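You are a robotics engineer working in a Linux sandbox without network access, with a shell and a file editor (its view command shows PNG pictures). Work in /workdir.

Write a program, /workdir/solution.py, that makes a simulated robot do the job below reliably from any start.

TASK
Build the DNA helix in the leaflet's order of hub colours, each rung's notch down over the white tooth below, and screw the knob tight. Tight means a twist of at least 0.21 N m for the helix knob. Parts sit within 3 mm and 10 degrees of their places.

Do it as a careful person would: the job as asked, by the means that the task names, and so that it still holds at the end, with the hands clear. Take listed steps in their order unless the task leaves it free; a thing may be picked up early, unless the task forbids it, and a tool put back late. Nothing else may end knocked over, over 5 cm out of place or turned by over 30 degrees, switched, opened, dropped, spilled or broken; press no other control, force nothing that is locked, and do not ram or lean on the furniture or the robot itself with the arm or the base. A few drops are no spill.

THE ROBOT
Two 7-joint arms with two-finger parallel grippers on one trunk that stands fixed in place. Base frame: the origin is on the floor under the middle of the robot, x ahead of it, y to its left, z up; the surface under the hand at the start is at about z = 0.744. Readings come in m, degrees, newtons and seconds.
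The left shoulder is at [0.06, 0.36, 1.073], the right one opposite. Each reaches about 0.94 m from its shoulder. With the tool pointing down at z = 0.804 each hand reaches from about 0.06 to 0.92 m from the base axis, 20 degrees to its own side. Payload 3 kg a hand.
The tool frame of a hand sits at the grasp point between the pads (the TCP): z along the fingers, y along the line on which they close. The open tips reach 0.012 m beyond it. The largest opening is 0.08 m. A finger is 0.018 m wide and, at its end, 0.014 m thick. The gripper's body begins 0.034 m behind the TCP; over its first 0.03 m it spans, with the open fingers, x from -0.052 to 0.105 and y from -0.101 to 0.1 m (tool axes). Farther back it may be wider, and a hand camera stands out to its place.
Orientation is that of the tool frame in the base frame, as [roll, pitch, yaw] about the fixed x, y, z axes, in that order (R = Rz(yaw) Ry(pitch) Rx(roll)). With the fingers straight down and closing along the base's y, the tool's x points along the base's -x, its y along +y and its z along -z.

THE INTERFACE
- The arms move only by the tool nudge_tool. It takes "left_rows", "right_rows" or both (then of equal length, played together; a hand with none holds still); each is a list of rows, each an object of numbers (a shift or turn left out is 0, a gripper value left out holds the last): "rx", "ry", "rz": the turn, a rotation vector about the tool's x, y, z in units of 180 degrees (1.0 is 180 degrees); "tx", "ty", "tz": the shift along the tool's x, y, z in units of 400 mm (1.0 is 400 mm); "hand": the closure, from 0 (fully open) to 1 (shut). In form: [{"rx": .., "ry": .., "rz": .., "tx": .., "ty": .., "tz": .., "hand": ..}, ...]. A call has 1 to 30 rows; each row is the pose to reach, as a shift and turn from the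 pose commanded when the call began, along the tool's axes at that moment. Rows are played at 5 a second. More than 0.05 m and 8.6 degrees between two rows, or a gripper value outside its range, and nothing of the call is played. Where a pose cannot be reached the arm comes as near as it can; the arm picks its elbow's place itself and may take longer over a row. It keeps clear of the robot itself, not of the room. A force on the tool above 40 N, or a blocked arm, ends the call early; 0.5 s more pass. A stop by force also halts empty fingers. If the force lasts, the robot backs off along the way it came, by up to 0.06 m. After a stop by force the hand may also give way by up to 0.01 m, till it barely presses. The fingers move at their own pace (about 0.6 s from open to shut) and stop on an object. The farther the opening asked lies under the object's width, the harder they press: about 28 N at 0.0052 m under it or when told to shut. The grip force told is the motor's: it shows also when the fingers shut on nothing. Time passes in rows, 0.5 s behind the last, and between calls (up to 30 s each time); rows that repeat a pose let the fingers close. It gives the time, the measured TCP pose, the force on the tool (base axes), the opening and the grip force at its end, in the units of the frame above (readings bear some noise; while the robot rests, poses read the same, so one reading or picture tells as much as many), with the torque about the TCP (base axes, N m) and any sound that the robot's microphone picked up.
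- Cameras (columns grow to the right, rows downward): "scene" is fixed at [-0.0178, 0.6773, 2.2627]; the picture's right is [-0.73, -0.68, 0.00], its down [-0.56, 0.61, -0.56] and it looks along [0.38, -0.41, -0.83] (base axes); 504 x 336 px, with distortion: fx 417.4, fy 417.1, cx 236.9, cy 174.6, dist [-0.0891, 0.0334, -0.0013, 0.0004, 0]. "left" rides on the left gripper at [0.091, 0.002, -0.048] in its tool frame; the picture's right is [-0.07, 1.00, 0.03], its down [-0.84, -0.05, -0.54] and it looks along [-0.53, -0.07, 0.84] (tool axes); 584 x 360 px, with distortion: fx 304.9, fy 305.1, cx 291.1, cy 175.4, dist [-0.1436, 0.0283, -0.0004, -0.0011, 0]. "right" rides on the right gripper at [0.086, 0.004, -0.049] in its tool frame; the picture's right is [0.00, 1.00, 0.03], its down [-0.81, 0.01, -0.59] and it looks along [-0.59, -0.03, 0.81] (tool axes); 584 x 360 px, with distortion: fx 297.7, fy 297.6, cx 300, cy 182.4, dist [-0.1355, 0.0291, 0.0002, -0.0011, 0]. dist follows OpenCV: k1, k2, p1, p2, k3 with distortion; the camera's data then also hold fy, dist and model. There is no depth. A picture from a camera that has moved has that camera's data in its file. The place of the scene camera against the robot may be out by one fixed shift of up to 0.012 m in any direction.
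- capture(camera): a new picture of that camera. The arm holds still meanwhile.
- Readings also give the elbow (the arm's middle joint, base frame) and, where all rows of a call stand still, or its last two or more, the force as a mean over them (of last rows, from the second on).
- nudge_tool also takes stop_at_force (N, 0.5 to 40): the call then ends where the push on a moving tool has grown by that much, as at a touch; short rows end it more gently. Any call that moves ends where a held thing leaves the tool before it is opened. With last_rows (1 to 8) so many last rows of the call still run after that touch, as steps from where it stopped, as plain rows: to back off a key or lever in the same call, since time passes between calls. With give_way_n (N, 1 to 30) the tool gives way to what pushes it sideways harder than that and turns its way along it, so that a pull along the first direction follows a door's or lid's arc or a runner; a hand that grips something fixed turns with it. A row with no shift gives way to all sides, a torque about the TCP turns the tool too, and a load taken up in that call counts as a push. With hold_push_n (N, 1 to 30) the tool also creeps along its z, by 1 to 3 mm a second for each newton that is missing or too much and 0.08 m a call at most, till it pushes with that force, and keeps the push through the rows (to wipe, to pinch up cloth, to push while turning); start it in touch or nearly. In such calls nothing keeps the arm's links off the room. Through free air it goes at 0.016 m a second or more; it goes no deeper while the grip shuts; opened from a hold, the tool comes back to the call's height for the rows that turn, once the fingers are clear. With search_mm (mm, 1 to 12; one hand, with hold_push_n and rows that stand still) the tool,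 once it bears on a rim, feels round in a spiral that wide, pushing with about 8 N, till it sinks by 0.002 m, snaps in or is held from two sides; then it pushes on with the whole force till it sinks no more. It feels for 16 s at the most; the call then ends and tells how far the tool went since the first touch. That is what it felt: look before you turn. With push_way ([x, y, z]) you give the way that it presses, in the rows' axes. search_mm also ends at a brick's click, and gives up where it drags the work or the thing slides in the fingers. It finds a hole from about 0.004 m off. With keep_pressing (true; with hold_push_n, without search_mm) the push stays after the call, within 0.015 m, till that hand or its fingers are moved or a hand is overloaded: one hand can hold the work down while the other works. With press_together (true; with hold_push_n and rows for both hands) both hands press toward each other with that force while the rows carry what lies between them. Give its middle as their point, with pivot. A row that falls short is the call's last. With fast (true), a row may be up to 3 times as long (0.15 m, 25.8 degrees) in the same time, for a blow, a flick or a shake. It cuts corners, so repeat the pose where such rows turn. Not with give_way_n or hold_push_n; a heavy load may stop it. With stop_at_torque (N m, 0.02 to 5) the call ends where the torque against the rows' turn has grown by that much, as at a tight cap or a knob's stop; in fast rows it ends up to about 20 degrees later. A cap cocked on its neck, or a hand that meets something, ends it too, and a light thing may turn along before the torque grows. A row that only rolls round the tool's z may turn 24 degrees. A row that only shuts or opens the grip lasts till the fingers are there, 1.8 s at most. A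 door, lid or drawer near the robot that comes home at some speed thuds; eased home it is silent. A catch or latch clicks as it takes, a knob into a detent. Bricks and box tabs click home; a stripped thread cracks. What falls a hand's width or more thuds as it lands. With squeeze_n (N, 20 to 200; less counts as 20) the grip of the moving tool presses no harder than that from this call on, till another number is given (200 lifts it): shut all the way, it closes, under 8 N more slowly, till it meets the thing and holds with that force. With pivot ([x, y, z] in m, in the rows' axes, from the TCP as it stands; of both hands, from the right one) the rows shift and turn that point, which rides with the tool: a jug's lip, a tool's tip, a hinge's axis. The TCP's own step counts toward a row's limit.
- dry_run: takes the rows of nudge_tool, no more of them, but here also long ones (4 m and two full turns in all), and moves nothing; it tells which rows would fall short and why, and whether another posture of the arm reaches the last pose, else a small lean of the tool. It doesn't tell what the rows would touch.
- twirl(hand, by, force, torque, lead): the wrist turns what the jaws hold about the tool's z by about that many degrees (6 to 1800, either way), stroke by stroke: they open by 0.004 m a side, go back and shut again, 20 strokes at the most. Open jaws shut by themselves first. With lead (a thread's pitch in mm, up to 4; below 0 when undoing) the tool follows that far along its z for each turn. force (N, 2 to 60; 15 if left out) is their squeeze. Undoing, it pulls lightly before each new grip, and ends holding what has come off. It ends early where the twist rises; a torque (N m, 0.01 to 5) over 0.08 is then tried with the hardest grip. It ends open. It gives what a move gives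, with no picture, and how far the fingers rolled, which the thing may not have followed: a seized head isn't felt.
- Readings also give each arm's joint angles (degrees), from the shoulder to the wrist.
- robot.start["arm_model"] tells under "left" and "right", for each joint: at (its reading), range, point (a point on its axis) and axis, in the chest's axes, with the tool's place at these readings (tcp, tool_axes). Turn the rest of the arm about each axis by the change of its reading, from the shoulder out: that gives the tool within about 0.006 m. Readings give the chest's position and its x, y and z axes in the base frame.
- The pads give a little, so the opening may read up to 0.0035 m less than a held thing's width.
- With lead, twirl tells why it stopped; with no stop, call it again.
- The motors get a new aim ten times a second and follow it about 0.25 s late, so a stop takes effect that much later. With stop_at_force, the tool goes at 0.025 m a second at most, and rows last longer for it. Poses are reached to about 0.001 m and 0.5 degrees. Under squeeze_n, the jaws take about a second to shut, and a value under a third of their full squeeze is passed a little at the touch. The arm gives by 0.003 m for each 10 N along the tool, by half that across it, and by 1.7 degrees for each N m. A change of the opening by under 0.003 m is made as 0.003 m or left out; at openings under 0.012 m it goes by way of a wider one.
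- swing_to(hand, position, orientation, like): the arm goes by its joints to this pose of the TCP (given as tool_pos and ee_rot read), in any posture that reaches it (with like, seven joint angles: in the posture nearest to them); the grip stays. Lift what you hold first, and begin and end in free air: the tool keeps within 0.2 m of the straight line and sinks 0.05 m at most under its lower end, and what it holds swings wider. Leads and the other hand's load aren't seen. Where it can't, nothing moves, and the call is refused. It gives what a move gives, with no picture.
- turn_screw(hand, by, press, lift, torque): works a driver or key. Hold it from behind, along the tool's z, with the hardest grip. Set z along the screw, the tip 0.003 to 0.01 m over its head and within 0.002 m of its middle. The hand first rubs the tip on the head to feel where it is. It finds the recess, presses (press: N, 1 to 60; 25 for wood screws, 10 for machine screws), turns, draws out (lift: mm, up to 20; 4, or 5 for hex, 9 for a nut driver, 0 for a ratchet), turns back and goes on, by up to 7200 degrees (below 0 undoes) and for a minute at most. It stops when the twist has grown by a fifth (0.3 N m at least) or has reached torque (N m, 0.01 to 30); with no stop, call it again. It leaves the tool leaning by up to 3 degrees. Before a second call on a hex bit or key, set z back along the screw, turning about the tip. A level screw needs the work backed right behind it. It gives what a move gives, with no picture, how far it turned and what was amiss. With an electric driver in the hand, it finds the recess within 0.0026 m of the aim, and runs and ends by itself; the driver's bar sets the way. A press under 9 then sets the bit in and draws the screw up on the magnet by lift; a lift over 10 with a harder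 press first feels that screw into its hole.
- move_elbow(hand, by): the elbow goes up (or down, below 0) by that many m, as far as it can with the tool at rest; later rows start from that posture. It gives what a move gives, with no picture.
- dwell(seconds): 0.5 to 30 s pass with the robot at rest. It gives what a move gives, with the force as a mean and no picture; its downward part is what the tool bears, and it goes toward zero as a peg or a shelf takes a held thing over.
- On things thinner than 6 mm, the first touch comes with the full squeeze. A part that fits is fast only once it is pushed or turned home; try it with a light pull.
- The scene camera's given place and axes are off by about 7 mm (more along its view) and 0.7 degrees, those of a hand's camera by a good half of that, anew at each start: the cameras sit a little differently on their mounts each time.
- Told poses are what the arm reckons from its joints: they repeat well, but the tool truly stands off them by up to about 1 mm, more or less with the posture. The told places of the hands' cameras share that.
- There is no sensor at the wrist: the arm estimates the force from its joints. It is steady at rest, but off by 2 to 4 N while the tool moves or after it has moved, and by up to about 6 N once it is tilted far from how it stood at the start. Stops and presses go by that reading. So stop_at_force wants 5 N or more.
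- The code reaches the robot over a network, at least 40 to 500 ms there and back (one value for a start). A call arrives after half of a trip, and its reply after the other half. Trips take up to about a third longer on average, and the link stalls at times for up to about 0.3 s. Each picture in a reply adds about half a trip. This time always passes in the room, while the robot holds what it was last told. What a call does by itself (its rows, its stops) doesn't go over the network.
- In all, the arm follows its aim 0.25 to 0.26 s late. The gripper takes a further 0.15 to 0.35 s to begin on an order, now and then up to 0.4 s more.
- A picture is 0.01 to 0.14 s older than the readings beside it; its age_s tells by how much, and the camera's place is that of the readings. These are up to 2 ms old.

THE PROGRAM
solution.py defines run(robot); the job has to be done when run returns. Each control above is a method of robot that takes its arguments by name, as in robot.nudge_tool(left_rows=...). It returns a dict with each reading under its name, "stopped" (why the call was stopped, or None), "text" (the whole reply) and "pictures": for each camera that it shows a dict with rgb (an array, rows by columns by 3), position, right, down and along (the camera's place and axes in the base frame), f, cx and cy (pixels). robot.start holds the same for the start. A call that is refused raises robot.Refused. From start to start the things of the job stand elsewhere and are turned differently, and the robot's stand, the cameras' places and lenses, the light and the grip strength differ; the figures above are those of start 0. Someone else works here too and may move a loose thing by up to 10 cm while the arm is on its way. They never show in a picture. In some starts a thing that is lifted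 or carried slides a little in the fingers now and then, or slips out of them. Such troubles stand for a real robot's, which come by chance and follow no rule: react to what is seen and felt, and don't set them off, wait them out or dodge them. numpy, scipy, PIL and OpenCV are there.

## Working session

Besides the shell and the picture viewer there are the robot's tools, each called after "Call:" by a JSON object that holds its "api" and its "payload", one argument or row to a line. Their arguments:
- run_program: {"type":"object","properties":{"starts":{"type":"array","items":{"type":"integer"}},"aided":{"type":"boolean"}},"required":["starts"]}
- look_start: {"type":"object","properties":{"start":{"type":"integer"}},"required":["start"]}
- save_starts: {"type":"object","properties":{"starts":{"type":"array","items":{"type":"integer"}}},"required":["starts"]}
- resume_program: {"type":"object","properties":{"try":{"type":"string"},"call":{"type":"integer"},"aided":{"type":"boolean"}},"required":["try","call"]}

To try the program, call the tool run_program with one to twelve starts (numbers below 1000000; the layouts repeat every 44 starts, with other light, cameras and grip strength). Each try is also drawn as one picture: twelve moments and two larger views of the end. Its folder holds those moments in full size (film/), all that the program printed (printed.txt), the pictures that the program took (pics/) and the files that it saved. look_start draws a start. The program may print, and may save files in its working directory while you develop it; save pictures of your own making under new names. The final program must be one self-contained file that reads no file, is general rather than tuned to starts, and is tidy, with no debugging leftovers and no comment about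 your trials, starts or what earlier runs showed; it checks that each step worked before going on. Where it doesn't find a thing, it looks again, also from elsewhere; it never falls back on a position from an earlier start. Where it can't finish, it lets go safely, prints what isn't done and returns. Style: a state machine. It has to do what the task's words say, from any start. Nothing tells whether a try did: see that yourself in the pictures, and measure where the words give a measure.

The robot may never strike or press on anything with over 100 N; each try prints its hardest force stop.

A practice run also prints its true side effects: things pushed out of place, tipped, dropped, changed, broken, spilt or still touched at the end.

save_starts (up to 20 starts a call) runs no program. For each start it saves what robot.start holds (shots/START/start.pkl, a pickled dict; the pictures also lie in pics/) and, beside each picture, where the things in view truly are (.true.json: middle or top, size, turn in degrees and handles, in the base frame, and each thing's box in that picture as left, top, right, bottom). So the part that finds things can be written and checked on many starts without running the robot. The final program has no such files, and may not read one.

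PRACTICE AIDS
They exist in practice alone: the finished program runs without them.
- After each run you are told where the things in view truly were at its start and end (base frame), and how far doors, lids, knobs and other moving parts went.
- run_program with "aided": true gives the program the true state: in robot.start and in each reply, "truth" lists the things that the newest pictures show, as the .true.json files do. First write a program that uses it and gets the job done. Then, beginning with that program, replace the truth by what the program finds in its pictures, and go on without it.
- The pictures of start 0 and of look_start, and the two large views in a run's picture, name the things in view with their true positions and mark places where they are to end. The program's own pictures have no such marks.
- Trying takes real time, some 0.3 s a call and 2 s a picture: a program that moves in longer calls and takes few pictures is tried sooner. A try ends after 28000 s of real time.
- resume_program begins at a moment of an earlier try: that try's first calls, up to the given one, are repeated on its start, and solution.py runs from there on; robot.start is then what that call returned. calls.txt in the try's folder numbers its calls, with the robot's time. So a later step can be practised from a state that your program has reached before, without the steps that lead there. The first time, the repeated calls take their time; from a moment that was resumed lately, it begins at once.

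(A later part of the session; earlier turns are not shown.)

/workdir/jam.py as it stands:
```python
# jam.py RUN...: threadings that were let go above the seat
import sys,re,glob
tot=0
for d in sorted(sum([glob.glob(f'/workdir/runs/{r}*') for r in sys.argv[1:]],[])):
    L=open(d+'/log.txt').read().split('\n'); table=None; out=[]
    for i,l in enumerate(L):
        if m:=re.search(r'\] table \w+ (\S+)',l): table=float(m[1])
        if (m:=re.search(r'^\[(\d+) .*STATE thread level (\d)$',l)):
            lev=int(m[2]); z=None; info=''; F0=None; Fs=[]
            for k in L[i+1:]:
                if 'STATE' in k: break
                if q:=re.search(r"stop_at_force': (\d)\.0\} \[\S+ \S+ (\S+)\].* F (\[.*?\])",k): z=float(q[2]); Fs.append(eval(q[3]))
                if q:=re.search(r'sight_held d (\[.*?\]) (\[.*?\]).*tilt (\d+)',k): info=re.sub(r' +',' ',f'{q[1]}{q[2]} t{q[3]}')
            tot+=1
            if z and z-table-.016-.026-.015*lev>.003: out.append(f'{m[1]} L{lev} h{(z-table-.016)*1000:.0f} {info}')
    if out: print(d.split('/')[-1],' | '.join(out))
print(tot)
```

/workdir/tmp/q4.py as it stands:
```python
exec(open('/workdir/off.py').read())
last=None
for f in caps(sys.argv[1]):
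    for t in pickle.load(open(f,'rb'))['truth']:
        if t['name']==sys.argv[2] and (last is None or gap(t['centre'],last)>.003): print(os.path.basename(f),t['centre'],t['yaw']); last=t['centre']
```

```bash
cd /workdir; cat src/p3_motion.py
```

```text
# ---------------------------------------------------------------------------- the room
class Trouble(Exception):
    """A step did not work."""


class Stuck(Trouble):
    """An arm touches nothing, but its joints do not get it to its aim."""


def cloud(xs, ys, zs, pad):
    return [(*point, pad) for point in product(xs, ys, zs)]


@lru_cache
def hand_cloud(opening):
    """Points of the hand in the tool's frame, each with the room that it wants around it.
    Only the first TIP_POINTS may come near the floor."""
    def fingers(xs, depths, zs, pad):
        return cloud(xs, np.outer((-1, 1), opening / 2 + np.array(depths)).ravel(), zs, pad)

    return np.array(
        fingers(np.linspace(-0.009, 0.009, 5), np.linspace(0, 0.014, 4), (0.012, 0.006, 0), 0.001)
        + fingers((-0.009, 0, 0.009), (0, 0.009, 0.018), (-0.008, -0.016), 0.002)
        + fingers((-0.01, 0.01), (0, 0.013, 0.026), (-0.028,), 0.004)
        + cloud((-0.022, 0, 0.022), np.linspace(-0.09, 0.09, 11), (-0.044, -0.07, -0.1), 0.012)
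        + cloud((-0.046,), (-0.01, 0, 0.01), (-0.05, -0.075), 0.008)
        + cloud((0.079,), (-0.016, -0.005, 0.005, 0.016), (-0.034,), 0.004)
        + cloud((0.092,), (-0.016, -0.005, 0.005, 0.016), (-0.047,), 0.004)
        + cloud((0.105,), (-0.016, -0.005, 0.005, 0.016), (-0.06,), 0.004)
        + [(0.075, 0, -0.07, 0.018), (0.05, 0, -0.09, 0.018),
           (0, 0, -0.14, 0.06), (0, 0, -0.21, 0.075)])


TIP_POINTS = 120
RUNG_CLOUD = np.array(cloud(np.linspace(-0.05, 0.05, 7), (-0.011, 0.011), (0.008,), 0.008))
KNOB_CLOUD = np.array([(0.0, 0.0, 0.012, 0.016)])
Solid = namedtuple("Solid", "frame half rounding")


def cloud_of(thing):
    return RUNG_CLOUD if thing.colour else KNOB_CLOUD


def post(foot, radius, height):
    return Solid(placed(foot), (radius, radius, height), radius)


def rung_solids(rung):
    frame, top = rung.frame, HUB_HEIGHT + TOOTH_HEIGHT
    shapes = [(0.0, (HUB_RADIUS, HUB_RADIUS, top / 2), HUB_RADIUS), (0.0, (CAP_ORBIT, 0.006, 0.006), 0.0),
              *((side * CAP_ORBIT, (0.005, CAP_HALF, HUB_HEIGHT / 2), 0.003) for side in (-1, 1))]
    return [Solid(frame @ placed((x, 0.0, half[2])), half, rounding) for x, half, rounding in shapes]


def tray_solids(tray):
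    long, wide = TRAY_HALF
    walls = [((side * (long - TRAY_WALL / 2), 0.0, 0.0), (TRAY_WALL / 2, wide, TRAY_RIM))
             for side in (-1, 1)]
    walls += [((0.0, side * (wide - TRAY_WALL / 2), 0.0), (long, TRAY_WALL / 2, TRAY_RIM))
              for side in (-1, 1)]
    return [Solid(tray.frame @ placed(middle), half, 0.0) for middle, half in walls]


class Obstacles:
    """Boxes with rounded upright edges, over a floor."""

    def __init__(self, solids, floor):
        self.floor = floor
        self.axes = np.array([solid.frame.R for solid in solids])
        self.middles = np.array([solid.frame.p for solid in solids])
        self.halves = np.array([solid.half for solid in solids])
        self.roundings = np.array([solid.rounding for solid in solids])

    def distance(self, points):
        """From each point to the nearest box, up to 0.12."""
        middle = points.mean(axis=0)
        spans = np.linalg.norm(self.halves, axis=1) + np.linalg.norm(points - middle, axis=1).max()
        near = np.linalg.norm(self.middles - middle, axis=1) < spans + 0.12
        rounding = self.roundings[near, None]
        out = np.abs((points - self.middles[near, None]) @ self.axes[near]) - self.halves[near, None]
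        x, y, z = out[..., 0] + rounding, out[..., 1] + rounding, out[..., 2]
        level = np.hypot(np.maximum(x, 0), np.maximum(y, 0)) - rounding
        return np.hypot(np.maximum(level, 0), np.maximum(z, 0)).min(axis=0, initial=0.12)

    def around(self, thing):
        """The distances from the points of a lying thing to the nearest box."""
        return self.distance(thing.frame(cloud_of(thing)[:, :3]))

    def clearance(self, arm, pose, opening, load=None):
        """The room that the arm and its load (a cloud in the tool's frame) have to spare."""
        hand, forearm = hand_cloud(round(opening, 3)), arm.forearm(pose)
        spots = hand if load is None else np.vstack([hand, load])
        points = pose.frame(spots[:, :3])
        return min(np.min(self.distance(points) - spots[:, 3]),
                   np.min(self.distance(forearm[:, :3]) - forearm[:, 3]),
                   np.min((points[:, 2] - self.floor - spots[:, 3])[TIP_POINTS:len(hand)]))


@dataclass
class Room:
    """What is known of the table and the things on it. The stack holds the rungs that are set;
    rod_taken says that one more part is, or may be, on the rod."""
    table: float = 0.744
    stand: Thing = None
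    sheet: Frame = None
    knob: Thing = None
    trays: list = field(default_factory=list)
    rungs: list = field(default_factory=list)
    stack: list = field(default_factory=list)
    rod_taken: bool = False

    def patch(self):
        """The middle and the half sizes of the part of the table that the arms can reach."""
        return np.array([0.65, -0.08, self.table]), 0.33, 0.66

    def ground(self, p):
        """The point of the table or of a tray's floor under p."""
        inside = any(np.all(np.abs(tray.frame.inverse()(p)[:2]) < TRAY_HALF) for tray in self.trays)
        return np.array([p[0], p[1], self.table + TRAY_FLOOR * inside])

    def seat(self, level):
        """The point on the rod's axis where the rung of this level rests."""
        return self.stand.p + UP * (COLLAR_TOP + HUB_HEIGHT * level)

    def stack_top(self):
        return COLLAR_TOP + HUB_HEIGHT * len(self.stack) + 0.025 * self.rod_taken

    def stack_parts(self):
        return [drum(RUNG_HALF, COLLAR_TOP, self.stack_top())] if self.stack else []

    def is_free(self, p, margin):
        """Whether p lies off the stand and this far from the middle lines of the known rungs."""
        spines = [rung.frame(np.linspace((-0.04, 0, 0), (0.04, 0, 0), 9)) for rung in self.rungs]
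        return (gap(p, self.stand.p) > BASE_RADIUS
                and all(gap(p, point) > margin for spine in spines for point in spine))

    def near_kit(self, p):
        return gap(p, self.stand.p) < 0.36 or any(gap(p, tray.p) < 0.28 for tray in self.trays)

    def add(self, thing):
        if thing.colour:
            self.rungs.append(thing)
        else:
            self.knob = thing

    def remove(self, thing):
        if thing.colour:
            self.rungs.remove(min(self.rungs, key=lambda rung: gap(rung.p, thing.p)))
        else:
            self.knob = None

    def screens(self):
        """What stands up from the table and may hide, or be mistaken for, a loose thing."""
        parts = []
        if self.sheet:
            sheet = block((0.0,), np.linspace(-0.5, 0.5, 9) * SHEET_WIDTH, np.linspace(-0.28, 0.01, 7))
            parts += moved([sheet], self.sheet @ placed(np.zeros(3), 0.0, SHEET_LEAN))
        return parts + moved(self.stack_parts(), self.stand.frame)

    def obstacles(self, without=None):
        """All that the hands must keep off, but for one thing. Of the stand, the base and the
        bare rod always count."""
        if self.stand is None:
            everything = Solid(placed((0.8, 0.0, self.table)), (0.4, 1.0, 0.28), 0.0)
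            return Obstacles([everything], self.table)
        # Until the leaflet is found, all the room behind the stand counts as taken.
        sheet = self.sheet or placed(self.stand.p + (0.2, 0.0, HEADER_HEIGHT))
        width = SHEET_WIDTH / 2 + 0.015 if self.sheet else 0.6
        slope = sheet @ placed(np.zeros(3), 0.0, SHEET_LEAN) @ placed((0.094, 0.0, -0.175))
        solids = [Solid(slope, (0.1, width, 0.2), 0.0),
                  Solid(sheet @ placed((0.33, 0.0, 0.0)), (0.3, 1.5, 1.5), 0.0),
                  post(self.stand.p, BASE_RADIUS + 0.002, 0.017)]
        if without is self.stand:
            solids.append(post(self.stand.p, ROD_RADIUS, ROD_TOP))
        else:
            solids += [post(self.stand.p, HUB_RADIUS, COLLAR_TOP + TOOTH_HEIGHT),
                       post(self.stand.p, 0.012, ROD_TOP + 0.003)]
        if without is not self.stand and (self.stack or self.rod_taken):
            solids.append(post(self.stand.p, RUNG_HALF + 0.003, self.stack_top()))
        return Obstacles(solids + self.loose_solids(without), self.table + 0.002)

    def loose_solids(self, without=None):
        solids = [solid for tray in self.trays for solid in tray_solids(tray)]
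        solids += [solid for rung in self.rungs if rung is not without
                   for solid in rung_solids(rung)]
        if self.knob not in (None, without):
            solids.append(post(self.knob.p, KNOB_RADIUS + 0.001, KNOB_HEIGHT))
        return solids


# ---------------------------------------------------------------------------- grips
@dataclass(frozen=True, eq=False)
class Grip:
    """A way to hold a thing: the TCP's pose in the thing's frame, how wide the fingers come
    down, what the opening reads once they hold, and how much it is disliked."""
    local: Pose
    opening: float
    width: float
    cost: float = 0.0

    def on(self, thing):
        """The hand's pose. Its fingers always close along a level line."""
        tilt = self.local.tilt + heading(self.local.yaw) @ (-thing.lean, thing.roll, 0.0)
        return Pose(thing.frame(self.local.p), thing.yaw + self.local.yaw, tilt)

    def load(self, thing):
        """The held thing's cloud in the tool's frame."""
        spots = cloud_of(thing)
        return np.column_stack([self.local.frame.inverse()(spots[:, :3]), spots[:, 3]])


def pinch(spot, yaw, tilt, tips=0.0013):
    """The pose that has the fingers' lowest corners this high and their ends around the spot."""
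    sine, cosine = np.sin(np.radians(tilt)), np.cos(np.radians(tilt))
    height = tips + 0.012 * cosine + 0.009 * abs(sine)
    return Pose(spot - heading(yaw) * 0.0095 * sine + UP * height, yaw, tilt)


# The rod passes the hand only if it holds a bar and leans well away from the hub.
THREADING_TILT = 27.0
THREADING_GRIPS = [Grip(pinch(-0.0312 * heading(yaw), yaw, THREADING_TILT), 0.026, 0.0114)
                   for yaw in (0.0, 180.0)]
SCREWING_GRIP = Grip(pinch(np.zeros(3), 0.0, 0.0, 0.0065), 0.05, 0.031)
TILTS = (0.0, 8.0, 14.0, 20.0, 27.0, -15.0, -27.0)
RIGHTING_TILTS = (-25.0, 20.0, -35.0, 10.0, -15.0, 0.0, 27.0, -45.0, -53.0, 36.0, -62.0)


@lru_cache
def carrying_grips(is_rung):
    """Grips that will do to bring a thing to a better place, the best liked first."""
    grips = []
    if not is_rung:
        for tilt, tips, opening in product((*TILTS, 35.0, -38.0), (0.0055, 0.0142), (0.05, 0.041)):
            cost = abs(tilt) / 30 + (opening < 0.05) / 2 + (tips > 0.01) * (1 + abs(tilt) / 10)
            grips.append(Grip(pinch(np.zeros(3), 0.0, tilt, tips), opening, 0.031, cost))
        return sorted(grips, key=lambda grip: grip.cost)
    for side, yaw, tilt in product((-1, 1), (0.0, 180.0), TILTS):
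        lean = abs(tilt) / 60
        for opening, aside, cost in ((0.028, 0, 0.0), (0.021, 0, 0.3), (0.018, 0, 0.7),
                                     (0.018, 0.001, 0.9), (0.018, -0.001, 0.9)):
            spot = np.array([side * 0.0312, aside, 0.0])
            grips.append(Grip(pinch(spot, yaw, tilt), opening, 0.0114, cost + lean))
        grips += [Grip(pinch(np.zeros(3), yaw + side * skew, tilt), 0.042, 0.031, 2.0 + lean)
                  for skew in (12.0, 28.0)]
        for end, (opening, cost) in product((1, -1), ((0.024, 1.0), (0.018, 1.4))):
            # A cap rises towards its anticlockwise end, which is the easier one to hold.
            spot = side * np.array([CAP_ORBIT - 0.0005, end * 0.018, 0.0])
            grips.append(Grip(pinch(spot, yaw + 90.0, tilt), opening, 0.008,
                              cost + lean + (end < 0) * (1.2 + 6 * lean)))
    return sorted(grips, key=lambda grip: grip.cost)


def righting_grips(thing, tilt):
    """Yields grips, with the hand at this tilt, that close along the axis about which the thing
    has fallen over: on the two sides of the knob's head, or on an upper end of a rung's cap."""
    frame = thing.frame
    if not thing.colour:
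        spot = thing.p + UP * (0.0165 if thing.lean == 180 else 0.021)
        yield Grip(Pose(frame.inverse()(spot), 0.0, tilt + thing.lean), 0.045, 0.031)
        return
    ends = sorted(product((-1, 1), repeat=2), key=lambda end: -np.prod(end) * frame.R[2, 2])
    for (side, end), way in product(ends, (-1, 1)):
        along = Pose(thing.p, thing.yaw + 90.0 * way, tilt).frame.R[:, 2]
        _, outward, across = along @ frame.R
        if outward * end < 0.1:
            tips = frame((side * (CAP_ORBIT - 0.001), end * (0.0075 + 0.009 * abs(across)),
                          HUB_HEIGHT / 2 + side * end * 0.003 + 0.006 * across))
            tips[2] = max(tips[2], thing.p[2] + 0.0013 + 0.009 * np.hypot(*along[:2]))
            local = Pose(frame.inverse()(tips - along * 0.012), 90.0 * way, tilt - thing.roll * way)
            yield Grip(local, 0.024, 0.008)


def touches(thing):
    """Ways to set the shut fingers on the thing's top, the most upright first."""
    spots = [(0.0, KNOB_HEIGHT)]
    if thing.colour:
        spots = [(0.0, HUB_HEIGHT), (0.0312, BAR_HIGH), (-0.0312, BAR_HIGH)]
    return [Grip(pinch(np.array([x, 0.0, 0.0]) + heading(yaw) * 0.00017 * tilt, yaw, tilt, top), 0.0, 0.0)
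            for (x, top), tilt, yaw in product(spots, (0.0, 15.0, 27.0, 35.0, -35.0, 42.0, -50.0),
                                               np.arange(0.0, 360.0, 15.0))]


# ---------------------------------------------------------------------------- the arms
OPEN = 0.08
UPPER_ARM, LOWER_ARM = 0.327, 0.393
EASY_BEND, LEAST_BEND, MOST_TWIST = 8.0, -20.0, 138.0
HAND_BALLS = np.array([(0, -0.06, -0.07, 0.055), (0, 0, -0.07, 0.06), (0, 0.06, -0.07, 0.055),
                       (0, -0.035, -0.01, 0.035), (0, 0.035, -0.01, 0.035),
                       (0.085, 0, -0.055, 0.035), (0, 0, -0.14, 0.06), (0, 0, -0.22, 0.07)])
# How far from the wrist towards the elbow, how far towards the other arm, and the radius.
FOREARM_BALLS = np.array([(0.0, 0.0, 0.075), (0.0, 0.08, 0.075), (0.06, 0.085, 0.065),
                          (0.12, 0.07, 0.065), (0.18, 0.03, 0.075), (0.25, 0.0, 0.08),
                          (0.32, 0.0, 0.08), (0.39, 0.0, 0.08)])


class Arm:
    """One arm with its hand and camera. The readings are shared with the other arm."""

    def __init__(self, robot, readings, side):
        self.robot, self.readings, self.side = robot, readings, side
        self.sign = 1 if side == "left" else -1
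        self.shoulder = np.array([0.06, 0.36 * self.sign, readings["chest position"][2]])
        self.aim = Pose(np.zeros(3), 0.0)
        self.resume()
        self.opening = OPEN
        self.held = self.grip = None
        self.failed_poses = deque(maxlen=4)
        picture = robot.capture(camera=side)["pictures"][side]
        self.mount = self.tool().inverse() @ told_frame(picture)
        self.cast = np.ones(3)
        self.fix = placed(np.zeros(3))

    def reading(self, name):
        return np.array(self.readings[f"{self.side}_{name}"], float)

    def call(self, control, **arguments):
        """Runs a control, keeps its readings, and tells why it stopped, if it did."""
        try:
            reply = getattr(self.robot, control)(**arguments)
        except self.robot.Refused as refusal:
            raise Trouble(f"the {self.side} arm refused {control}: {refusal}") from refusal
        self.readings.update(reply)
        return reply["stopped"]

    def tool(self):
        return placed(self.reading("tool_pos"), *self.reading("ee_rot")[::-1])

    def resume(self):
        """Takes the measured pose as the commanded one."""
        self.aim = Pose.of(self.tool(), self.aim.yaw)

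    def miss(self, pose):
        return self.tool().offset(pose.frame)

    # ---- reach
    def wrist(self, pose):
        along = pose.frame.R[:, 2]
        flange = pose.p - 0.207 * along
        inward = self.shoulder - flange
        return flange + 0.088 * unit(inward - along * (inward @ along))

    def twist(self, pose):
        """How far the last joint is from the middle of its travel."""
        return pose.yaw - bearing(pose.p - self.shoulder) + 45.0 * self.sign

    def limb(self, pose):
        """The wrist's place and the direction from there to the elbow, with the elbow up."""
        wrist = self.wrist(pose)
        way = unit(wrist - self.shoulder)
        stretch = min(np.linalg.norm(wrist - self.shoulder), 0.719)
        along = (stretch ** 2 + UPPER_ARM ** 2 - LOWER_ARM ** 2) / (2 * stretch)
        rise = np.sqrt(max(UPPER_ARM ** 2 - along ** 2, 0.0))
        return wrist, unit(self.shoulder + way * along + unit(UP - way * way[2]) * rise - wrist)

    def bend(self, pose):
        """How far the wrist is bent inwards. Where it passes straight, it may flip over, and
        then winds up against its stops."""
        wrist, back = self.limb(pose)
        plane = np.array([-UP, unit((wrist - self.shoulder) * (1, 1, 0))])
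        return bearing(plane @ -back) - bearing(plane @ pose.frame.R[:, 2]) - 12.0

    def spare_reach(self, pose):
        """How far the arm is from its limits: stretched out, folded up, or the wrist bent back
        or twisted to its stop. A degree counts as 4 mm."""
        stretch = np.linalg.norm(self.wrist(pose) - self.shoulder)
        return min(0.717 - stretch, stretch - 0.25, 0.004 * (self.bend(pose) - LEAST_BEND),
                   0.004 * (MOST_TWIST - abs(self.twist(pose))))

    def reaches(self, pose, spare, bend=EASY_BEND):
        return self.bend(pose) >= bend and self.spare_reach(pose) >= spare

    def unwound(self, pose):
        """The same pose with its yaw counted so that the last joint can follow."""
        twist = self.twist(pose)
        return replace(pose, yaw=pose.yaw + wrap(twist) - twist)

    def forearm(self, pose):
        """Balls (x, y, z, radius) that cover the wrist and the forearm, with the elbow up."""
        wrist, back = self.limb(pose)
        inward = unit(np.cross(back, pose.frame.R[:, 2])) * self.sign
        return np.column_stack([wrist + FOREARM_BALLS[:, :2] @ (back, inward), FOREARM_BALLS[:, 2]])

    def bulk(self, pose):
        hand = np.column_stack([pose.frame(HAND_BALLS[:, :3]), HAND_BALLS[:, 3]])
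        return np.vstack([hand, self.forearm(pose)])

    def apart(self, pose, other, other_pose=None):
        """The gap between this arm at that pose and the other arm."""
        mine, theirs = self.bulk(pose)[:, None], other.bulk(other_pose or other.aim)
        spans = np.linalg.norm(mine[..., :3] - theirs[:, :3], axis=2)
        return np.min(spans - mine[..., 3] - theirs[:, 3])

    # ---- moving
    def play(self, poses, closure=None, **options):
        """Plays poses as rows, and tells why the robot stopped, if it did."""
        for first in range(0, len(poses), 30):
            rows = []
            for pose in poses[first:first + 30]:
                step = self.aim.frame.inverse() @ pose.frame
                turn = Rotation.from_matrix(step.R).as_rotvec() / np.pi
                rows.append(dict(zip(("tx", "ty", "tz", "rx", "ry", "rz"),
                                     map(float, (*step.p / 0.4, *turn)))))
                if closure is not None:
                    rows[-1]["hand"] = closure
            stopped = self.call("nudge_tool", **{f"{self.side}_rows": rows}, **options)
            self.aim = poses[first + len(rows) - 1]
            if stopped:
                self.resume()
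                return stopped
        return None

    def move(self, *goals, step=0.04, within=0.004):
        """Goes through free air by way of these poses, and makes sure that it arrives."""
        for _ in range(3):
            poses = [self.aim]
            for goal in goals:
                poses += poses[-1].towards(goal, step, 7.5)
            stopped = self.play(poses[1:] + poses[-1:])
            if stopped:
                raise Trouble(f"the {self.side} arm was stopped: {stopped}")
            if self.miss(goals[-1]) > within:
                self.play([self.aim] * 2)
            if self.miss(goals[-1]) <= within:
                return
            self.raise_elbow()
            self.resume()
            goals = goals[-1:]
        if self.miss(goals[-1]) > within + 0.002:
            raise Stuck(f"the {self.side} arm does not get to {goals[-1].p.round(3)}")

    def raise_elbow(self):
        """Left to itself, the elbow wanders aside move by move, till a joint meets its stop."""
        if abs(self.reading("joint angles")[2]) > 28.0:
            self.call("move_elbow", hand=self.side, by=0.3)

    def wound_up(self):
        return np.abs(self.reading("joint angles")[[2, 4]]).max() > 60.0

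    def swing(self, goal):
        """Goes to the goal by the joints, into a plain posture. This needs room all round."""
        turn = -self.sign * bearing(goal.p - self.shoulder)
        angles = Rotation.from_matrix(goal.frame.R).as_euler("xyz", degrees=True)
        self.call("swing_to", hand=self.side, position=goal.p.tolist(),
                  orientation=angles.tolist(), like=[turn, -30.0, 0.0, 150.0, 0.0, 60.0, turn])
        self.aim = goal
        self.resume()

    def feel_to(self, goal, step=0.003, force=8.0):
        """Creeps to the goal. False if something is in the way. The force reading wanders, so
        a stop counts only if the hand gets no farther when it tries again."""
        for _ in range(6):
            before = self.aim.p
            if not self.play(self.aim.towards(goal, step, 1.5) + [goal], stop_at_force=force):
                return True
            if np.linalg.norm(self.aim.p - before) < 0.002:
                break
            step = min(step, 0.001)
        return False

    def spread(self, opening):
        """Sets the fingers to this opening; 0 grips. Returns what the opening then reads."""
        self.opening = opening
        self.play([self.aim], closure=1.0 - opening / OPEN)
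        self.play([self.aim], closure=1.0 - opening / OPEN)
        return float(self.reading("opening"))

    def holds(self):
        return self.held is not None and abs(self.reading("opening") - self.grip.width) < 0.0035

    def held_frame(self):
        return self.tool() @ self.grip.local.frame.inverse()

    def load(self):
        return None if self.held is None else self.grip.load(self.held)

    # ---- seeing
    def facing(self, target, distance, yaw, tilt):
        """The pose from which the camera has the target a little short of its picture's middle."""
        axes = Pose(np.zeros(3), yaw, tilt).frame.R
        sight = axes @ self.mount.R @ unit(np.array([0.0, -0.05, 1.0]))
        return self.unwound(Pose(target - sight * distance - axes @ self.mount.p, yaw, tilt))

    def fingers(self, margin):
        return moved(finger_parts(float(self.reading("opening")), margin), self.tool())

    def snap(self):
        """A picture, with the fingers' places in it."""
        self.play([self.aim])
        picture = self.robot.capture(camera=self.side)["pictures"][self.side]
        return picture, self.fingers(0.006)

    def develop(self, shot, screens=()):
        picture, fingers = shot
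        return View(picture, told_frame(picture) @ self.fix, self.cast, [*fingers, *screens])

    def view(self, screens=()):
        return self.develop(self.snap(), screens)
```

```bash
cd /workdir; ls runs | tail -14; cat ev.sh; cat sh.sh; python tmp/q4.py 039_start40 "helix stand" | tail -30; cat runs/039_start40/printed.txt | tail -30
```

```text
037_start38
038_start34
039_start176
039_start180
039_start181
039_start186
039_start192
039_start193
039_start194
039_start208
039_start30
039_start34
039_start38
039_start40
#!/bin/bash
grep -E "PRINT|lies|righting|DROP|\] pick|close|ODD|UNTANGLE|EXC" runs/$1/log.txt | sed -E 's/ [0-9]+s\]/]/; s/  +/ /g; s/, /,/g' | awk -F'[][]' -v a=${2:-0} -v b=${3:-99999} '$2>=a && $2<=b' | cut -c1-140 | head -${4:-50}
#!/bin/bash
# sh.sh RUN a b [width]: short view of log lines between calls a and b
awk -v a=$2 -v b=$3 '{n=substr($1,2)+0} n>=a&&n<=b' /workdir/runs/$1/log.txt | grep -v capture | sed -E "s/ [0-9]+s\]/]/; s/nudge //; s/ T \[[^]]*\]//; s/ J \[[^]]*\]//; s/'stop_at_force': //; s/\{\}//; s/stopped in //; s/\((left|right) hand\): the//; s/  +/ /g; s/, /,/g" | cut -c1-${4:-150}
cap_0005_survey_left.pkl [0.565, -0.114, 0.825] 3.0
[87] The leaflet's order: red, blue, green, yellow, yellow, red, green, blue, red, yellow
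[756] ALIGN: the rod is not where it was
[961] The helix is built, and the knob took a twist of 0.31 N m.
calls 961 clock 1700.8
```

```bash
cd /workdir; python jam.py 039 | tail -20; cat dev.py
```

```text
039_start181 342 L3 h144 [-0.1 0. 0. ][-0. -1.8 0. ] t0
039_start186 646 L7 h177 [-1. -0. -0.7][0. 0.5 0. ] t0
039_start192 516 L6 h186 [-4.3 -0. 1.7][0. 0.8 0. ] t1
039_start30 393 L4 h131 [ 0.4 0. -0. ][ 0. 1. -0.] t0
039_start34 399 L3 h167 [-1.6 -0. 1.4][-0. -1.9 -0. ] t2 | 486 L4 h157 [-0.4 -0. 1.6][-0. 2.6 0. ] t0 | 774 L7 h155 [-0.2 0. 3.1][-0. 2.9 -0. ] t4
039_start38 1046 L7 h134 [ 0.7 0. -1. ][-0. 0.6 -0. ] t0
039_start40 494 L6 h132 [-0.2 -0. 0.1][0. 0.9 0. ] t4
122


# ======================= development logging only (never part of the final file)
import pickle, time, traceback, inspect, builtins
np.set_printoptions(precision=4, suppress=True, linewidth=200)
_log = open('log.txt', 'w'); _T = {'truth': [], 'n': 0, 'job': None, 'clock': 0, 'state': ''}
def L(*a):
    _log.write(f"[{_T['n']} {_T['clock']:.0f}s] " + ' '.join(str(x) for x in a) + '\n'); _log.flush()
def print(*a):
    e = __import__('sys').exc_info()[1]
    if e and not isinstance(e, Trouble): L('EXC', traceback.format_exc())
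    L('PRINT', *a); builtins.print(f"[{_T['n']}]", *a)
def near_truth(p, name='helix rung'):
    T = [t for t in _T['truth'] if t['name'] == name]
    return min(T, key=lambda t: np.linalg.norm(np.array(t['centre']) - p - UP * .009)) if T else None
def brief(t): return None if t is None else f"{t['centre']} yaw {t['yaw']} tilt {t['tilt']} z {t['foot_top_z']}"
class Spy:
    def __init__(s, r): s.r = r; s.start = r.start; s.Refused = r.Refused
    def __getattr__(s, name):
        def f(**k):
            rep = getattr(s.r, name)(**k); _T['n'] += 1
            if rep.get('truth'):
                old = {(t['name'], tuple(t['centre'])) for t in _T['truth']}
                _T['truth'] = rep['truth']
            _T['clock'] = rep.get('clock', _T['clock'])
            if name == 'capture':
                _T['pic'] = _T.get('pic', 0) + 1; L('  capture', k['camera'], _T['pic'])
                if _T['job']:
                    d = _plain(_T['job']); d.update(pic=rep['pictures'][k['camera']], hand=k['camera'], state=_T['state'], who=[f.function for f in inspect.stack()[1:9]])
                    pickle.dump(d, open(f"cap_{_T['n']:04d}_{_T['state']}_{k['camera']}.pkl", 'wb'))
            else:
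                h = k.get('hand') or ('left' if 'left_rows' in k else 'right')
                o = {a: b for a, b in k.items() if not a.endswith('rows')}
                L('   ', name[:5], h[0], len(k.get(h + '_rows', [])), o, rep[h + '_tool_pos'], rep[h + '_ee_rot'], 'F', rep[h + '_wrist_force'], 'T', rep[h + '_torque'], 'op', rep[h + '_opening'], 'J', [round(x) for x in rep[h + '_joint angles']], ('STOP ' + rep['stopped'][:90]) if rep['stopped'] else '', [(t['yaw']) for n in ('helix knob', 'helix stand') for t in _T['truth'] if t['name'] == n] if _T['state'] == 'tighten' else '')
                extra = [l for l in rep['text'].split('\n') if l and not l.startswith(('left', 'right', 'clock', 'chest', 'truth'))]
                if extra and (name != 'nudge_tool' or any(w in rep['text'] for w in ('sound', 'short', 'heard', 'sank'))): L('     TEXT', ' | '.join(extra)[:500])
            return rep
        return f
def spy_on(owner, name, after):
    real = owner[name] if isinstance(owner, dict) else getattr(owner, name)
    def f(*a, **k):
        r = real(*a, **k)
        try: after(r, *a, **k)
        except Exception: L('logfail', name, traceback.format_exc(limit=2))
        return r
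    if isinstance(owner, dict): owner[name] = f
    else: setattr(owner, name, f)
def _state(name):
    real = getattr(Job, name)
    def f(self):
        _T['job'] = self; _T['state'] = name; L('STATE', name, 'level', len(self.room.stack))
        try: pickle.dump(_plain(self), open(f"st_{_T['n']:04d}_{name}.pkl", 'wb'))
        except Exception: L('nopickle', traceback.format_exc(limit=1))
        return real(self)
    setattr(Job, name, f)
def _enc(v):
    if isinstance(v, State): return ('State', v.name)
    if isinstance(v, Arm): return ('Arm', v.side)
    if isinstance(v, Frame): return ('Frame', v.R, v.p)
    if isinstance(v, Pose): return ('Pose', v.p, v.yaw, v.tilt, v.roll)
    if isinstance(v, Thing): return ('Thing', {k: _enc(x) for k, x in v.__dict__.items()})
    if isinstance(v, Grip): return ('Grip', {k: _enc(x) for k, x in v.__dict__.items()})
    if isinstance(v, Room): return ('Room', {k: _enc(x) for k, x in v.__dict__.items()})
    if isinstance(v, (list, deque)): return [_enc(x) for x in v]
    return v
def _plain(job):
    return {'job': {k: _enc(v) for k, v in job.__dict__.items() if k not in ('arms', 'survey_shots')},
            'arms': [{k: _enc(v) for k, v in a.__dict__.items() if k not in ('robot', 'readings')} for a in job.arms],
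            'readings': {k: v for k, v in job.arms[0].readings.items() if k.startswith(('left_', 'right_', 'chest'))}, 'truth': _T['truth']}
for _s in State:
    if hasattr(Job, _s.name.lower()): _state(_s.name.lower())
G = globals()
def _stock(r, job, shots):
    R = job.room
    L('stock', r, len(R.rungs), 'rungs', len(R.trays), 'trays; stand', R.stand and R.stand.p, 'knob', R.knob and R.knob.p, 'true', brief(near_truth(np.zeros(3), 'helix knob')))
spy_on(Job, 'take_stock', _stock)
spy_on(Job, 'feel_table', lambda r, job, arm: L('table', arm.side, round(r, 4), brief(near_truth(np.zeros(3), 'helix stand'))))
spy_on(G, 'fit_mounts', lambda r, s: L('mount', r and [f.p for f in r], Counter(x[0] for x in s)))
spy_on(G, 'read_header', lambda r, *a: L('header', r and (''.join(c[0] for c in r[0]), r[1].p)))
spy_on(G, 'find_tooth', lambda r, v, foot: L('tooth', r, len(v), foot, brief(near_truth(foot, 'helix stand'))))
spy_on(G, 'rod_offset', lambda r, *a: L('rod', r[0], r[1] if r[1] is None else round(r[1] * 1000, 2)))
for _n in ('look_at_rung', 'look_at_knob'): spy_on(Job, _n, lambda r, job, t: L('close', r.colour, r.p, round(r.yaw, 1), round(r.lean), round(r.roll), 'true', brief(near_truth(r.p, 'helix rung' if r.colour else 'helix knob'))))
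spy_on(Job, 'pick_up', lambda r, job, arm, g, t: L('pick', r, arm.side, 'w', g.width, 'tilt', g.local.tilt, 'op', g.opening, 'cost', round(g.cost, 2), 'true', brief(near_truth(t.p + UP * .05, 'helix rung' if t.colour else 'helix knob'))))
def _fit(r, views, parts, frame, spread, screens=()):
    who = inspect.stack()[2].function
    if who != 'find_rungs':
        d = frame.inverse() @ r.frame
        L('fit', who, 'd', (d.p * 1000).round(1), Rotation.from_matrix(d.R).as_rotvec(degrees=True).round(1), 'sup', round(r.support, 2), r.seen, '| at', r.frame.p, round(bearing(r.frame.R[:, 0]), 1), 'true', brief(near_truth(r.frame.p, 'helix knob' if len(parts) == 2 else 'helix rung')))
spy_on(G, 'fit_thing', _fit)
spy_on(G, 'find_threaded', lambda r, v, g, f: L('found_threaded', r, bar_match(v, g.p + UP * BAR_HIGH, g.colour).max()))
def _thr(r, views, goal, foot):
    d = goal.frame.inverse() @ r.frame
    L('threaded', goal.colour, len(views), round(r.support, 2), r.seen, d and ((d.p * 1000).round(1), Rotation.from_matrix(d.R).as_rotvec(degrees=True).round(1)), 'true', brief(near_truth(goal.p)), 'goal yaw', round(wrap(goal.yaw), 1))
spy_on(G, 'fit_threaded', _thr)
def _lost(r, arm):
    if arm.held is not None and not r and not _T.get('lost'): _T['lost'] = 1; L('LOST', arm.held.name, arm.reading('opening'))
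    if r: _T['lost'] = 0
spy_on(Arm, 'holds', _lost)
def _odd(r, job, shots):
    for t in _T['truth']:
        if t['name'] in ('helix rung', 'helix knob', 'helix stand') and t['tilt']: L('ODD', t['name'], brief(t))
spy_on(Job, 'take_stock', _odd)
spy_on(Job, 'tighten', lambda r, job: L('twist', job.twists, brief(near_truth(np.zeros(3), 'helix knob')), brief(near_truth(np.zeros(3), 'helix stand'))))
spy_on(Job, 'run_down', lambda r, job: L('rundown', brief(near_truth(np.zeros(3), 'helix knob')), brief(near_truth(np.zeros(3), 'helix stand'))))
spy_on(Job, 'check_knob', lambda r, job: L('knobgap', round(job.knob_gap * 1000, 2), r, brief(near_truth(np.zeros(3), 'helix knob'))))
spy_on(Job, 'feel_in', lambda r, job, st, d, sp, n: L('feel_in', n, r, (turned(st.yaw).T @ (job.placer.aim.p - st.p) / sp)[:2].round()))
spy_on(G, 'rung_as_it_lies', lambda r, v, h: L('lies', len(v), round(r[0], 2), r[1].middle, round(r[1].yaw), round(r[1].lean, 1), round(r[1].roll, 1), 'letters', round(lettering(v, r[1]), 2)))
spy_on(Job, 'plan_righting', lambda r, j, k: L('righting', r and (r.arm.side, round(r.grip.on(r.thing).tilt), round(r.grip.on(r.target).tilt), round(r.target.lean + r.target.roll), r.grip.local.p)))
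spy_on(Job, 'untangle', lambda r, j, a: L('UNTANGLE', a.side))
_run = run
def run(robot):
    t0 = time.process_time()
    try: _run(Spy(robot))
    except Exception: L(traceback.format_exc()); builtins.print(traceback.format_exc()[-150:])
    L('END cpu', round(time.process_time() - t0), 'MB', __import__('resource').getrusage(0).ru_maxrss // 1024); builtins.print('calls', _T['n'], 'clock', _T['clock'])
```

```bash
cd /workdir; cat tmp/q4.py; ./sh.sh 039_start40 745 760 170; grep -E "rod |tooth|twist|rundown" runs/039_start40/log.txt | cut -c1-200 | tail -24
```

```text
exec(open('/workdir/off.py').read())
last=None
for f in caps(sys.argv[1]):
    for t in pickle.load(open(f,'rb'))['truth']:
        if t['name']==sys.argv[2] and (last is None or gap(t['centre'],last)>.003): print(os.path.basename(f),t['centre'],t['yaw']); last=t['centre']
[745] r 6 [0.6606,-0.4875,0.8024] [-179.7,0.1,-159.9] F [0.3,0.4,1.8] op 0.0313 
[745] pick True right w 0.031 tilt 0.0 op 0.05 cost 0.0 true [0.661,-0.488,0.794] yaw 22.0 tilt 0 z [0.784,0.805]
[745] STATE align level 10
[746] r 19 [0.563,-0.1149,0.967] [-179.9,0.0,-80.0] F [0.6,-0.5,2.2] op 0.0313 
[747] move_ r 0 {'hand': 'right','by': 0.3} [0.5631,-0.115,0.9671] [-179.9,0.0,-80.0] F [0.5,-0.5,2.2] op 0.0313 
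[748] r 4 [0.5637,-0.1152,0.947] [-179.9,0.0,-80.0] F [0.2,0.3,3.2] op 0.0313 
[749] r 2 [0.5638,-0.1152,0.9471] [-179.9,0.0,-80.0] F [0.2,0.4,3.2] op 0.0313 
[750] move_ r 0 {'hand': 'right','by': 0.3} [0.5638,-0.1152,0.9471] [-179.9,0.0,-80.0] F [0.2,0.5,3.3] op 0.0313 
[751] r 2 [0.5645,-0.1146,0.9479] [-179.9,0.0,-80.0] F [0.0,0.1,2.7] op 0.0313 
[752] l 19 [0.6655,0.041,1.0592] [-179.9,32.0,54.8] F [-0.1,-0.2,1.7] op 0.08 
[753] l 1 [0.6653,0.0414,1.0593] [-179.9,32.0,54.9] F [-0.1,-0.2,1.5] op 0.08 
[754] fit sight_held d [-0.5 -0. 0.3] [-0. -0.8 -0. ] sup 1.0 9 | at [ 0.5648 -0.1152 0.9295] 100.0 true [0.565,-0.114,0.94] yaw 102.0 tilt 0 z [0.929,0.95]
[754] rod [ 0.8382 -0.5454 0. ] -1.2
[755] r 1 [0.5647,-0.1148,0.9477] [-179.9,0.0,-80.0] F [0.5,0.8,3.7] op 0.0313 
[756] rod [-0.9688 -0.2479 0. ] None
[756] PRINT ALIGN: the rod is not where it was
[756] STATE recover level 10
[757] l 2 {8.0} [0.6653,0.0414,1.0592] [-179.9,32.0,54.9] F [-0.1,-0.2,1.6] op 0.08 
[758] r 6 {8.0} [0.5648,-0.1149,0.9677] [-179.9,0.0,-80.0] F [-0.2,0.5,2.8] op 0.0313 
[759] l 19 [0.3791,0.4494,1.0603] [179.9,0.0,179.9] F [0.9,-1.0,1.3] op 0.08 
[760] r 17 [0.4023,-0.0185,0.7988] [179.8,-0.3,-134.8] F [-0.2,0.0,1.7] op 0.0313 
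[291 462s] rod [-0.6531 -0.7573  0.    ] -0.4
[293 463s] rod [ 0.9726 -0.2325  0.    ] -0.6
[328 521s] rod [-0.8194  0.5733  0.    ] 0.4
[330 522s] rod [ 0.9263  0.3768 -0.    ] -0.8
[366 582s] rod [ 0.8601 -0.5101  0.    ] -0.2
[368 583s] rod [ 0.5052  0.863  -0.    ] 0.6
[428 691s] rod [-0.9924 -0.1228  0.    ] -0.2
[430 692s] rod [-0.0763  0.9971  0.    ] -1.0
[492 793s] rod [-0.7293 -0.6842  0.    ] -0.6
[494 794s] rod [ 0.649  -0.7608  0.    ] -0.4
[589 948s] rod [-0.6498 -0.7601  0.    ] -0.4
[591 949s] rod [ 0.9708 -0.2398  0.    ] -0.8
[661 1062s] rod [-0.8231  0.5679  0.    ] 0.2
[663 1063s] rod [ 0.925  0.38  -0.   ] -1.0
[698 1114s] rod [-0.8761  0.4822  0.    ] 0.2
[700 1115s] rod [ 0.5287  0.8488 -0.    ] -1.8
[754 1193s] rod [ 0.8382 -0.5454  0.    ] -1.2
[756 1194s] rod [-0.9688 -0.2479  0.    ] None
[756 1194s] PRINT ALIGN: the rod is not where it was
[835 1313s] rod [-0.9818  0.19    0.    ] 0.0
[837 1314s] rod [ 0.8469  0.5317 -0.    ] -0.8
[878 1578s] rundown [0.565, -0.115, 0.916] yaw 24.0 tilt 0 z [0.906, 0.927] [0.565, -0.115, 0.825] yaw -10.0 tilt 0 z [0.73, 0.921]
[943 1671s] twist [np.float64(0.30729166666666663)] [0.565, -0.115, 0.916] yaw 18.0 tilt 0 z [0.906, 0.927] [0.565, -0.115, 0.825] yaw -10.0 tilt 0 z [0.73, 0.921]
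[961 1701s] PRINT The helix is built, and the knob took a twist of 0.31 N m.
```

```bash
cd /workdir; ./sh.sh 039_start186 915 932 170; echo; ./sh.sh 039_start192 835 860 170
```

```text
[915] r 1 [0.5985,-0.1382,0.9421] [179.9,0.0,-112.9] F [-0.3,2.7,0.4] op 0.0497 
[916] twirl r 0 {'hand': 'right','by': 1440.0,'lead': 1.25,'force': 8} [0.5988,-0.1377,0.9384] [-179.7,-0.7,66.5] F [1.0,1.1,-1.1] op 0.048 
[916] TEXT fingers rolled: 1080.0 | strokes: 7
[917] twirl r 0 {'hand': 'right','by': 1079.5036054582174,'lead': 1.25,'force': 8} [0.5987,-0.1379,0.9354] [-179.7,-1.1,66.3] F [-1.0,3.2,-0.4] op 0.0475 
[917] TEXT fingers rolled: 900.0 | strokes: 6
[918] twirl r 0 {'hand': 'right','by': 179.5036054582174,'lead': 1.25,'force': 8} [0.5989,-0.1372,0.9345] [-179.8,-1.2,66.2] F [0.2,1.4,-0.1] op 0.0475 
[918] TEXT fingers rolled: 180.0 | strokes: 2
[919] r 1 [0.5989,-0.1372,0.9345] [-179.8,-1.2,66.2] F [0.1,1.2,-0.1] op 0.0506 
[920] r 1 [0.5989,-0.1372,0.9345] [-179.8,-1.2,66.2] F [0.1,1.3,-0.1] op 0.0506 
[921] r 27 [0.598,-0.1379,0.9864] [-180.0,-1.1,39.2] F [-1.0,2.1,-0.3] op 0.0506 
[922] r 2 [0.5982,-0.138,0.9863] [-179.9,-1.1,39.1] F [-0.7,2.2,0.4] op 0.0506 
[923] move_ r 0 {'hand': 'right','by': 0.3} [0.5983,-0.138,0.9862] [-179.9,-1.1,39.1] F [0.0,1.5,0.7] op 0.0506 
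[924] r 22 [0.5983,-0.138,0.9863] [-179.9,-1.1,39.1] F [0.0,1.3,1.0] op 0.0506 
[925] r 2 [0.5983,-0.138,0.9863] [-179.9,-1.1,39.1] F [-0.2,1.6,0.8] op 0.0506 
[926] move_ r 0 {'hand': 'right','by': 0.3} [0.5983,-0.138,0.9863] [-179.9,-1.1,39.1] F [-0.1,1.5,0.8] op 0.0506 
[927] r 22 [0.5983,-0.138,0.9863] [-179.9,-1.1,39.1] F [-0.1,1.4,0.9] op 0.0506 
[928] r 2 [0.5983,-0.138,0.9863] [-179.9,-1.1,39.1] F [0.0,1.4,0.7] op 0.0506 
[929] move_ r 0 {'hand': 'right','by': 0.3} [0.5983,-0.138,0.9863] [-179.9,-1.1,39.1] F [-0.1,1.6,0.6] op 0.0506 
[929] PRINT RUN_DOWN: the right arm does not get to [ 0.598 -0.138 0.992]
[929] STATE recover level 10
[930] l 2 {8.0} [0.3789,0.4501,1.0705] [180.0,-0.1,-179.9] F [1.3,0.8,-1.8] op 0.0801 
[931] r 2 {8.0} [0.5983,-0.138,0.9863] [-179.9,-1.1,39.1] F [-0.1,1.3,0.7] op 0.0506 
[932] r 30 [0.5983,-0.138,0.9863] [-179.9,-1.1,39.1] F [-0.1,1.4,0.9] op 0.0506 

[835] r 10 [0.3807,-0.4499,1.0744] [-179.7,0.0,-179.9] F [1.7,0.3,-1.3] op 0.0262 
[836] l 10 [0.6494,-0.2148,1.0658] [-179.9,19.9,157.6] F [1.4,-1.2,1.9] op 0.0281 
[837] move_ l 0 {'hand': 'left','by': 0.3} [0.65,-0.2151,1.0667] [-180.0,20.0,157.6] F [3.7,-2.1,2.0] op 0.0281 
[838] l 1 [0.6499,-0.2151,1.0663] [-179.9,19.9,157.6] F [3.7,-1.6,1.9] op 0.0802 
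[839] l 1 [0.6499,-0.2151,1.0663] [-179.9,19.9,157.6] F [3.7,-1.6,1.9] op 0.0802 
[840] l 1 [0.6499,-0.2151,1.0663] [-179.9,19.9,157.6] F [3.7,-1.5,1.8] op 0.0802 
[842] l 6 [0.6952,-0.1936,1.0453] [-179.8,19.9,122.8] F [2.8,-1.0,0.9] op 0.0802 
[843] l 1 [0.695,-0.1937,1.0455] [-179.8,20.0,122.8] F [2.7,-1.0,0.9] op 0.0802 
[845] l 19 [0.3797,0.4514,1.0728] [180.0,0.0,179.7] F [1.9,-0.3,2.2] op 0.0802 
[846] r 11 [0.6978,-0.2295,1.0175] [-179.6,9.8,149.6] F [1.2,0.1,-1.9] op 0.0262 
[847] r 1 [0.6977,-0.2296,1.0174] [-179.6,9.8,149.6] F [1.3,0.0,-2.0] op 0.0802 
[848] r 1 [0.6977,-0.2296,1.0174] [-179.6,9.8,149.6] F [1.2,0.0,-2.0] op 0.0802 
[849] r 1 [0.6977,-0.2296,1.0174] [-179.6,9.8,149.6] F [1.2,0.1,-2.1] op 0.0802 
[851] r 9 [0.7153,-0.2562,1.0226] [-179.8,-0.3,-155.4] F [0.8,-1.0,-1.0] op 0.0802 
[852] r 1 [0.7152,-0.2558,1.0227] [-179.8,-0.2,-155.4] F [0.7,-1.0,-1.0] op 0.0802 
[854] r 9 [0.7254,-0.2856,1.0176] [179.8,10.0,-100.3] F [1.2,0.3,-1.1] op 0.0802 
[855] move_ r 0 {'hand': 'right','by': 0.3} [0.7253,-0.2852,1.0181] [179.9,10.0,-100.3] F [2.5,1.4,-0.8] op 0.0802 
[856] r 1 [0.7253,-0.2855,1.0178] [179.9,10.0,-100.3] F [2.6,1.2,-0.9] op 0.0802 
[857] threaded yellow 5 0.12 919 (array([-0.1,-0.1,3.9]),array([ 0.5,-0.3,0.1])) true [0.735,-0.246,0.898] yaw -1.0 tilt 0 z [0.888,0.907] goal yaw 124.0
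[857] found_threaded None 0.10559385516238698
[857] PRINT CHECK_RUNG: the yellow rung is not to be seen on the rod
[857] STATE recover level 9
[858] l 2 {8.0} [0.38,0.4514,1.073] [179.9,0.0,179.7] F [1.5,-0.5,1.0] op 0.0802 
[859] r 2 {8.0} [0.7253,-0.2855,1.0178] [179.9,10.0,-100.3] F [2.6,1.2,-0.8] op 0.0802 
[860] r 12 [0.3792,-0.4491,1.0737] [-179.8,0.0,179.9] F [-0.1,-0.4,-0.9] op 0.0802 
[860] STATE survey level 9
```

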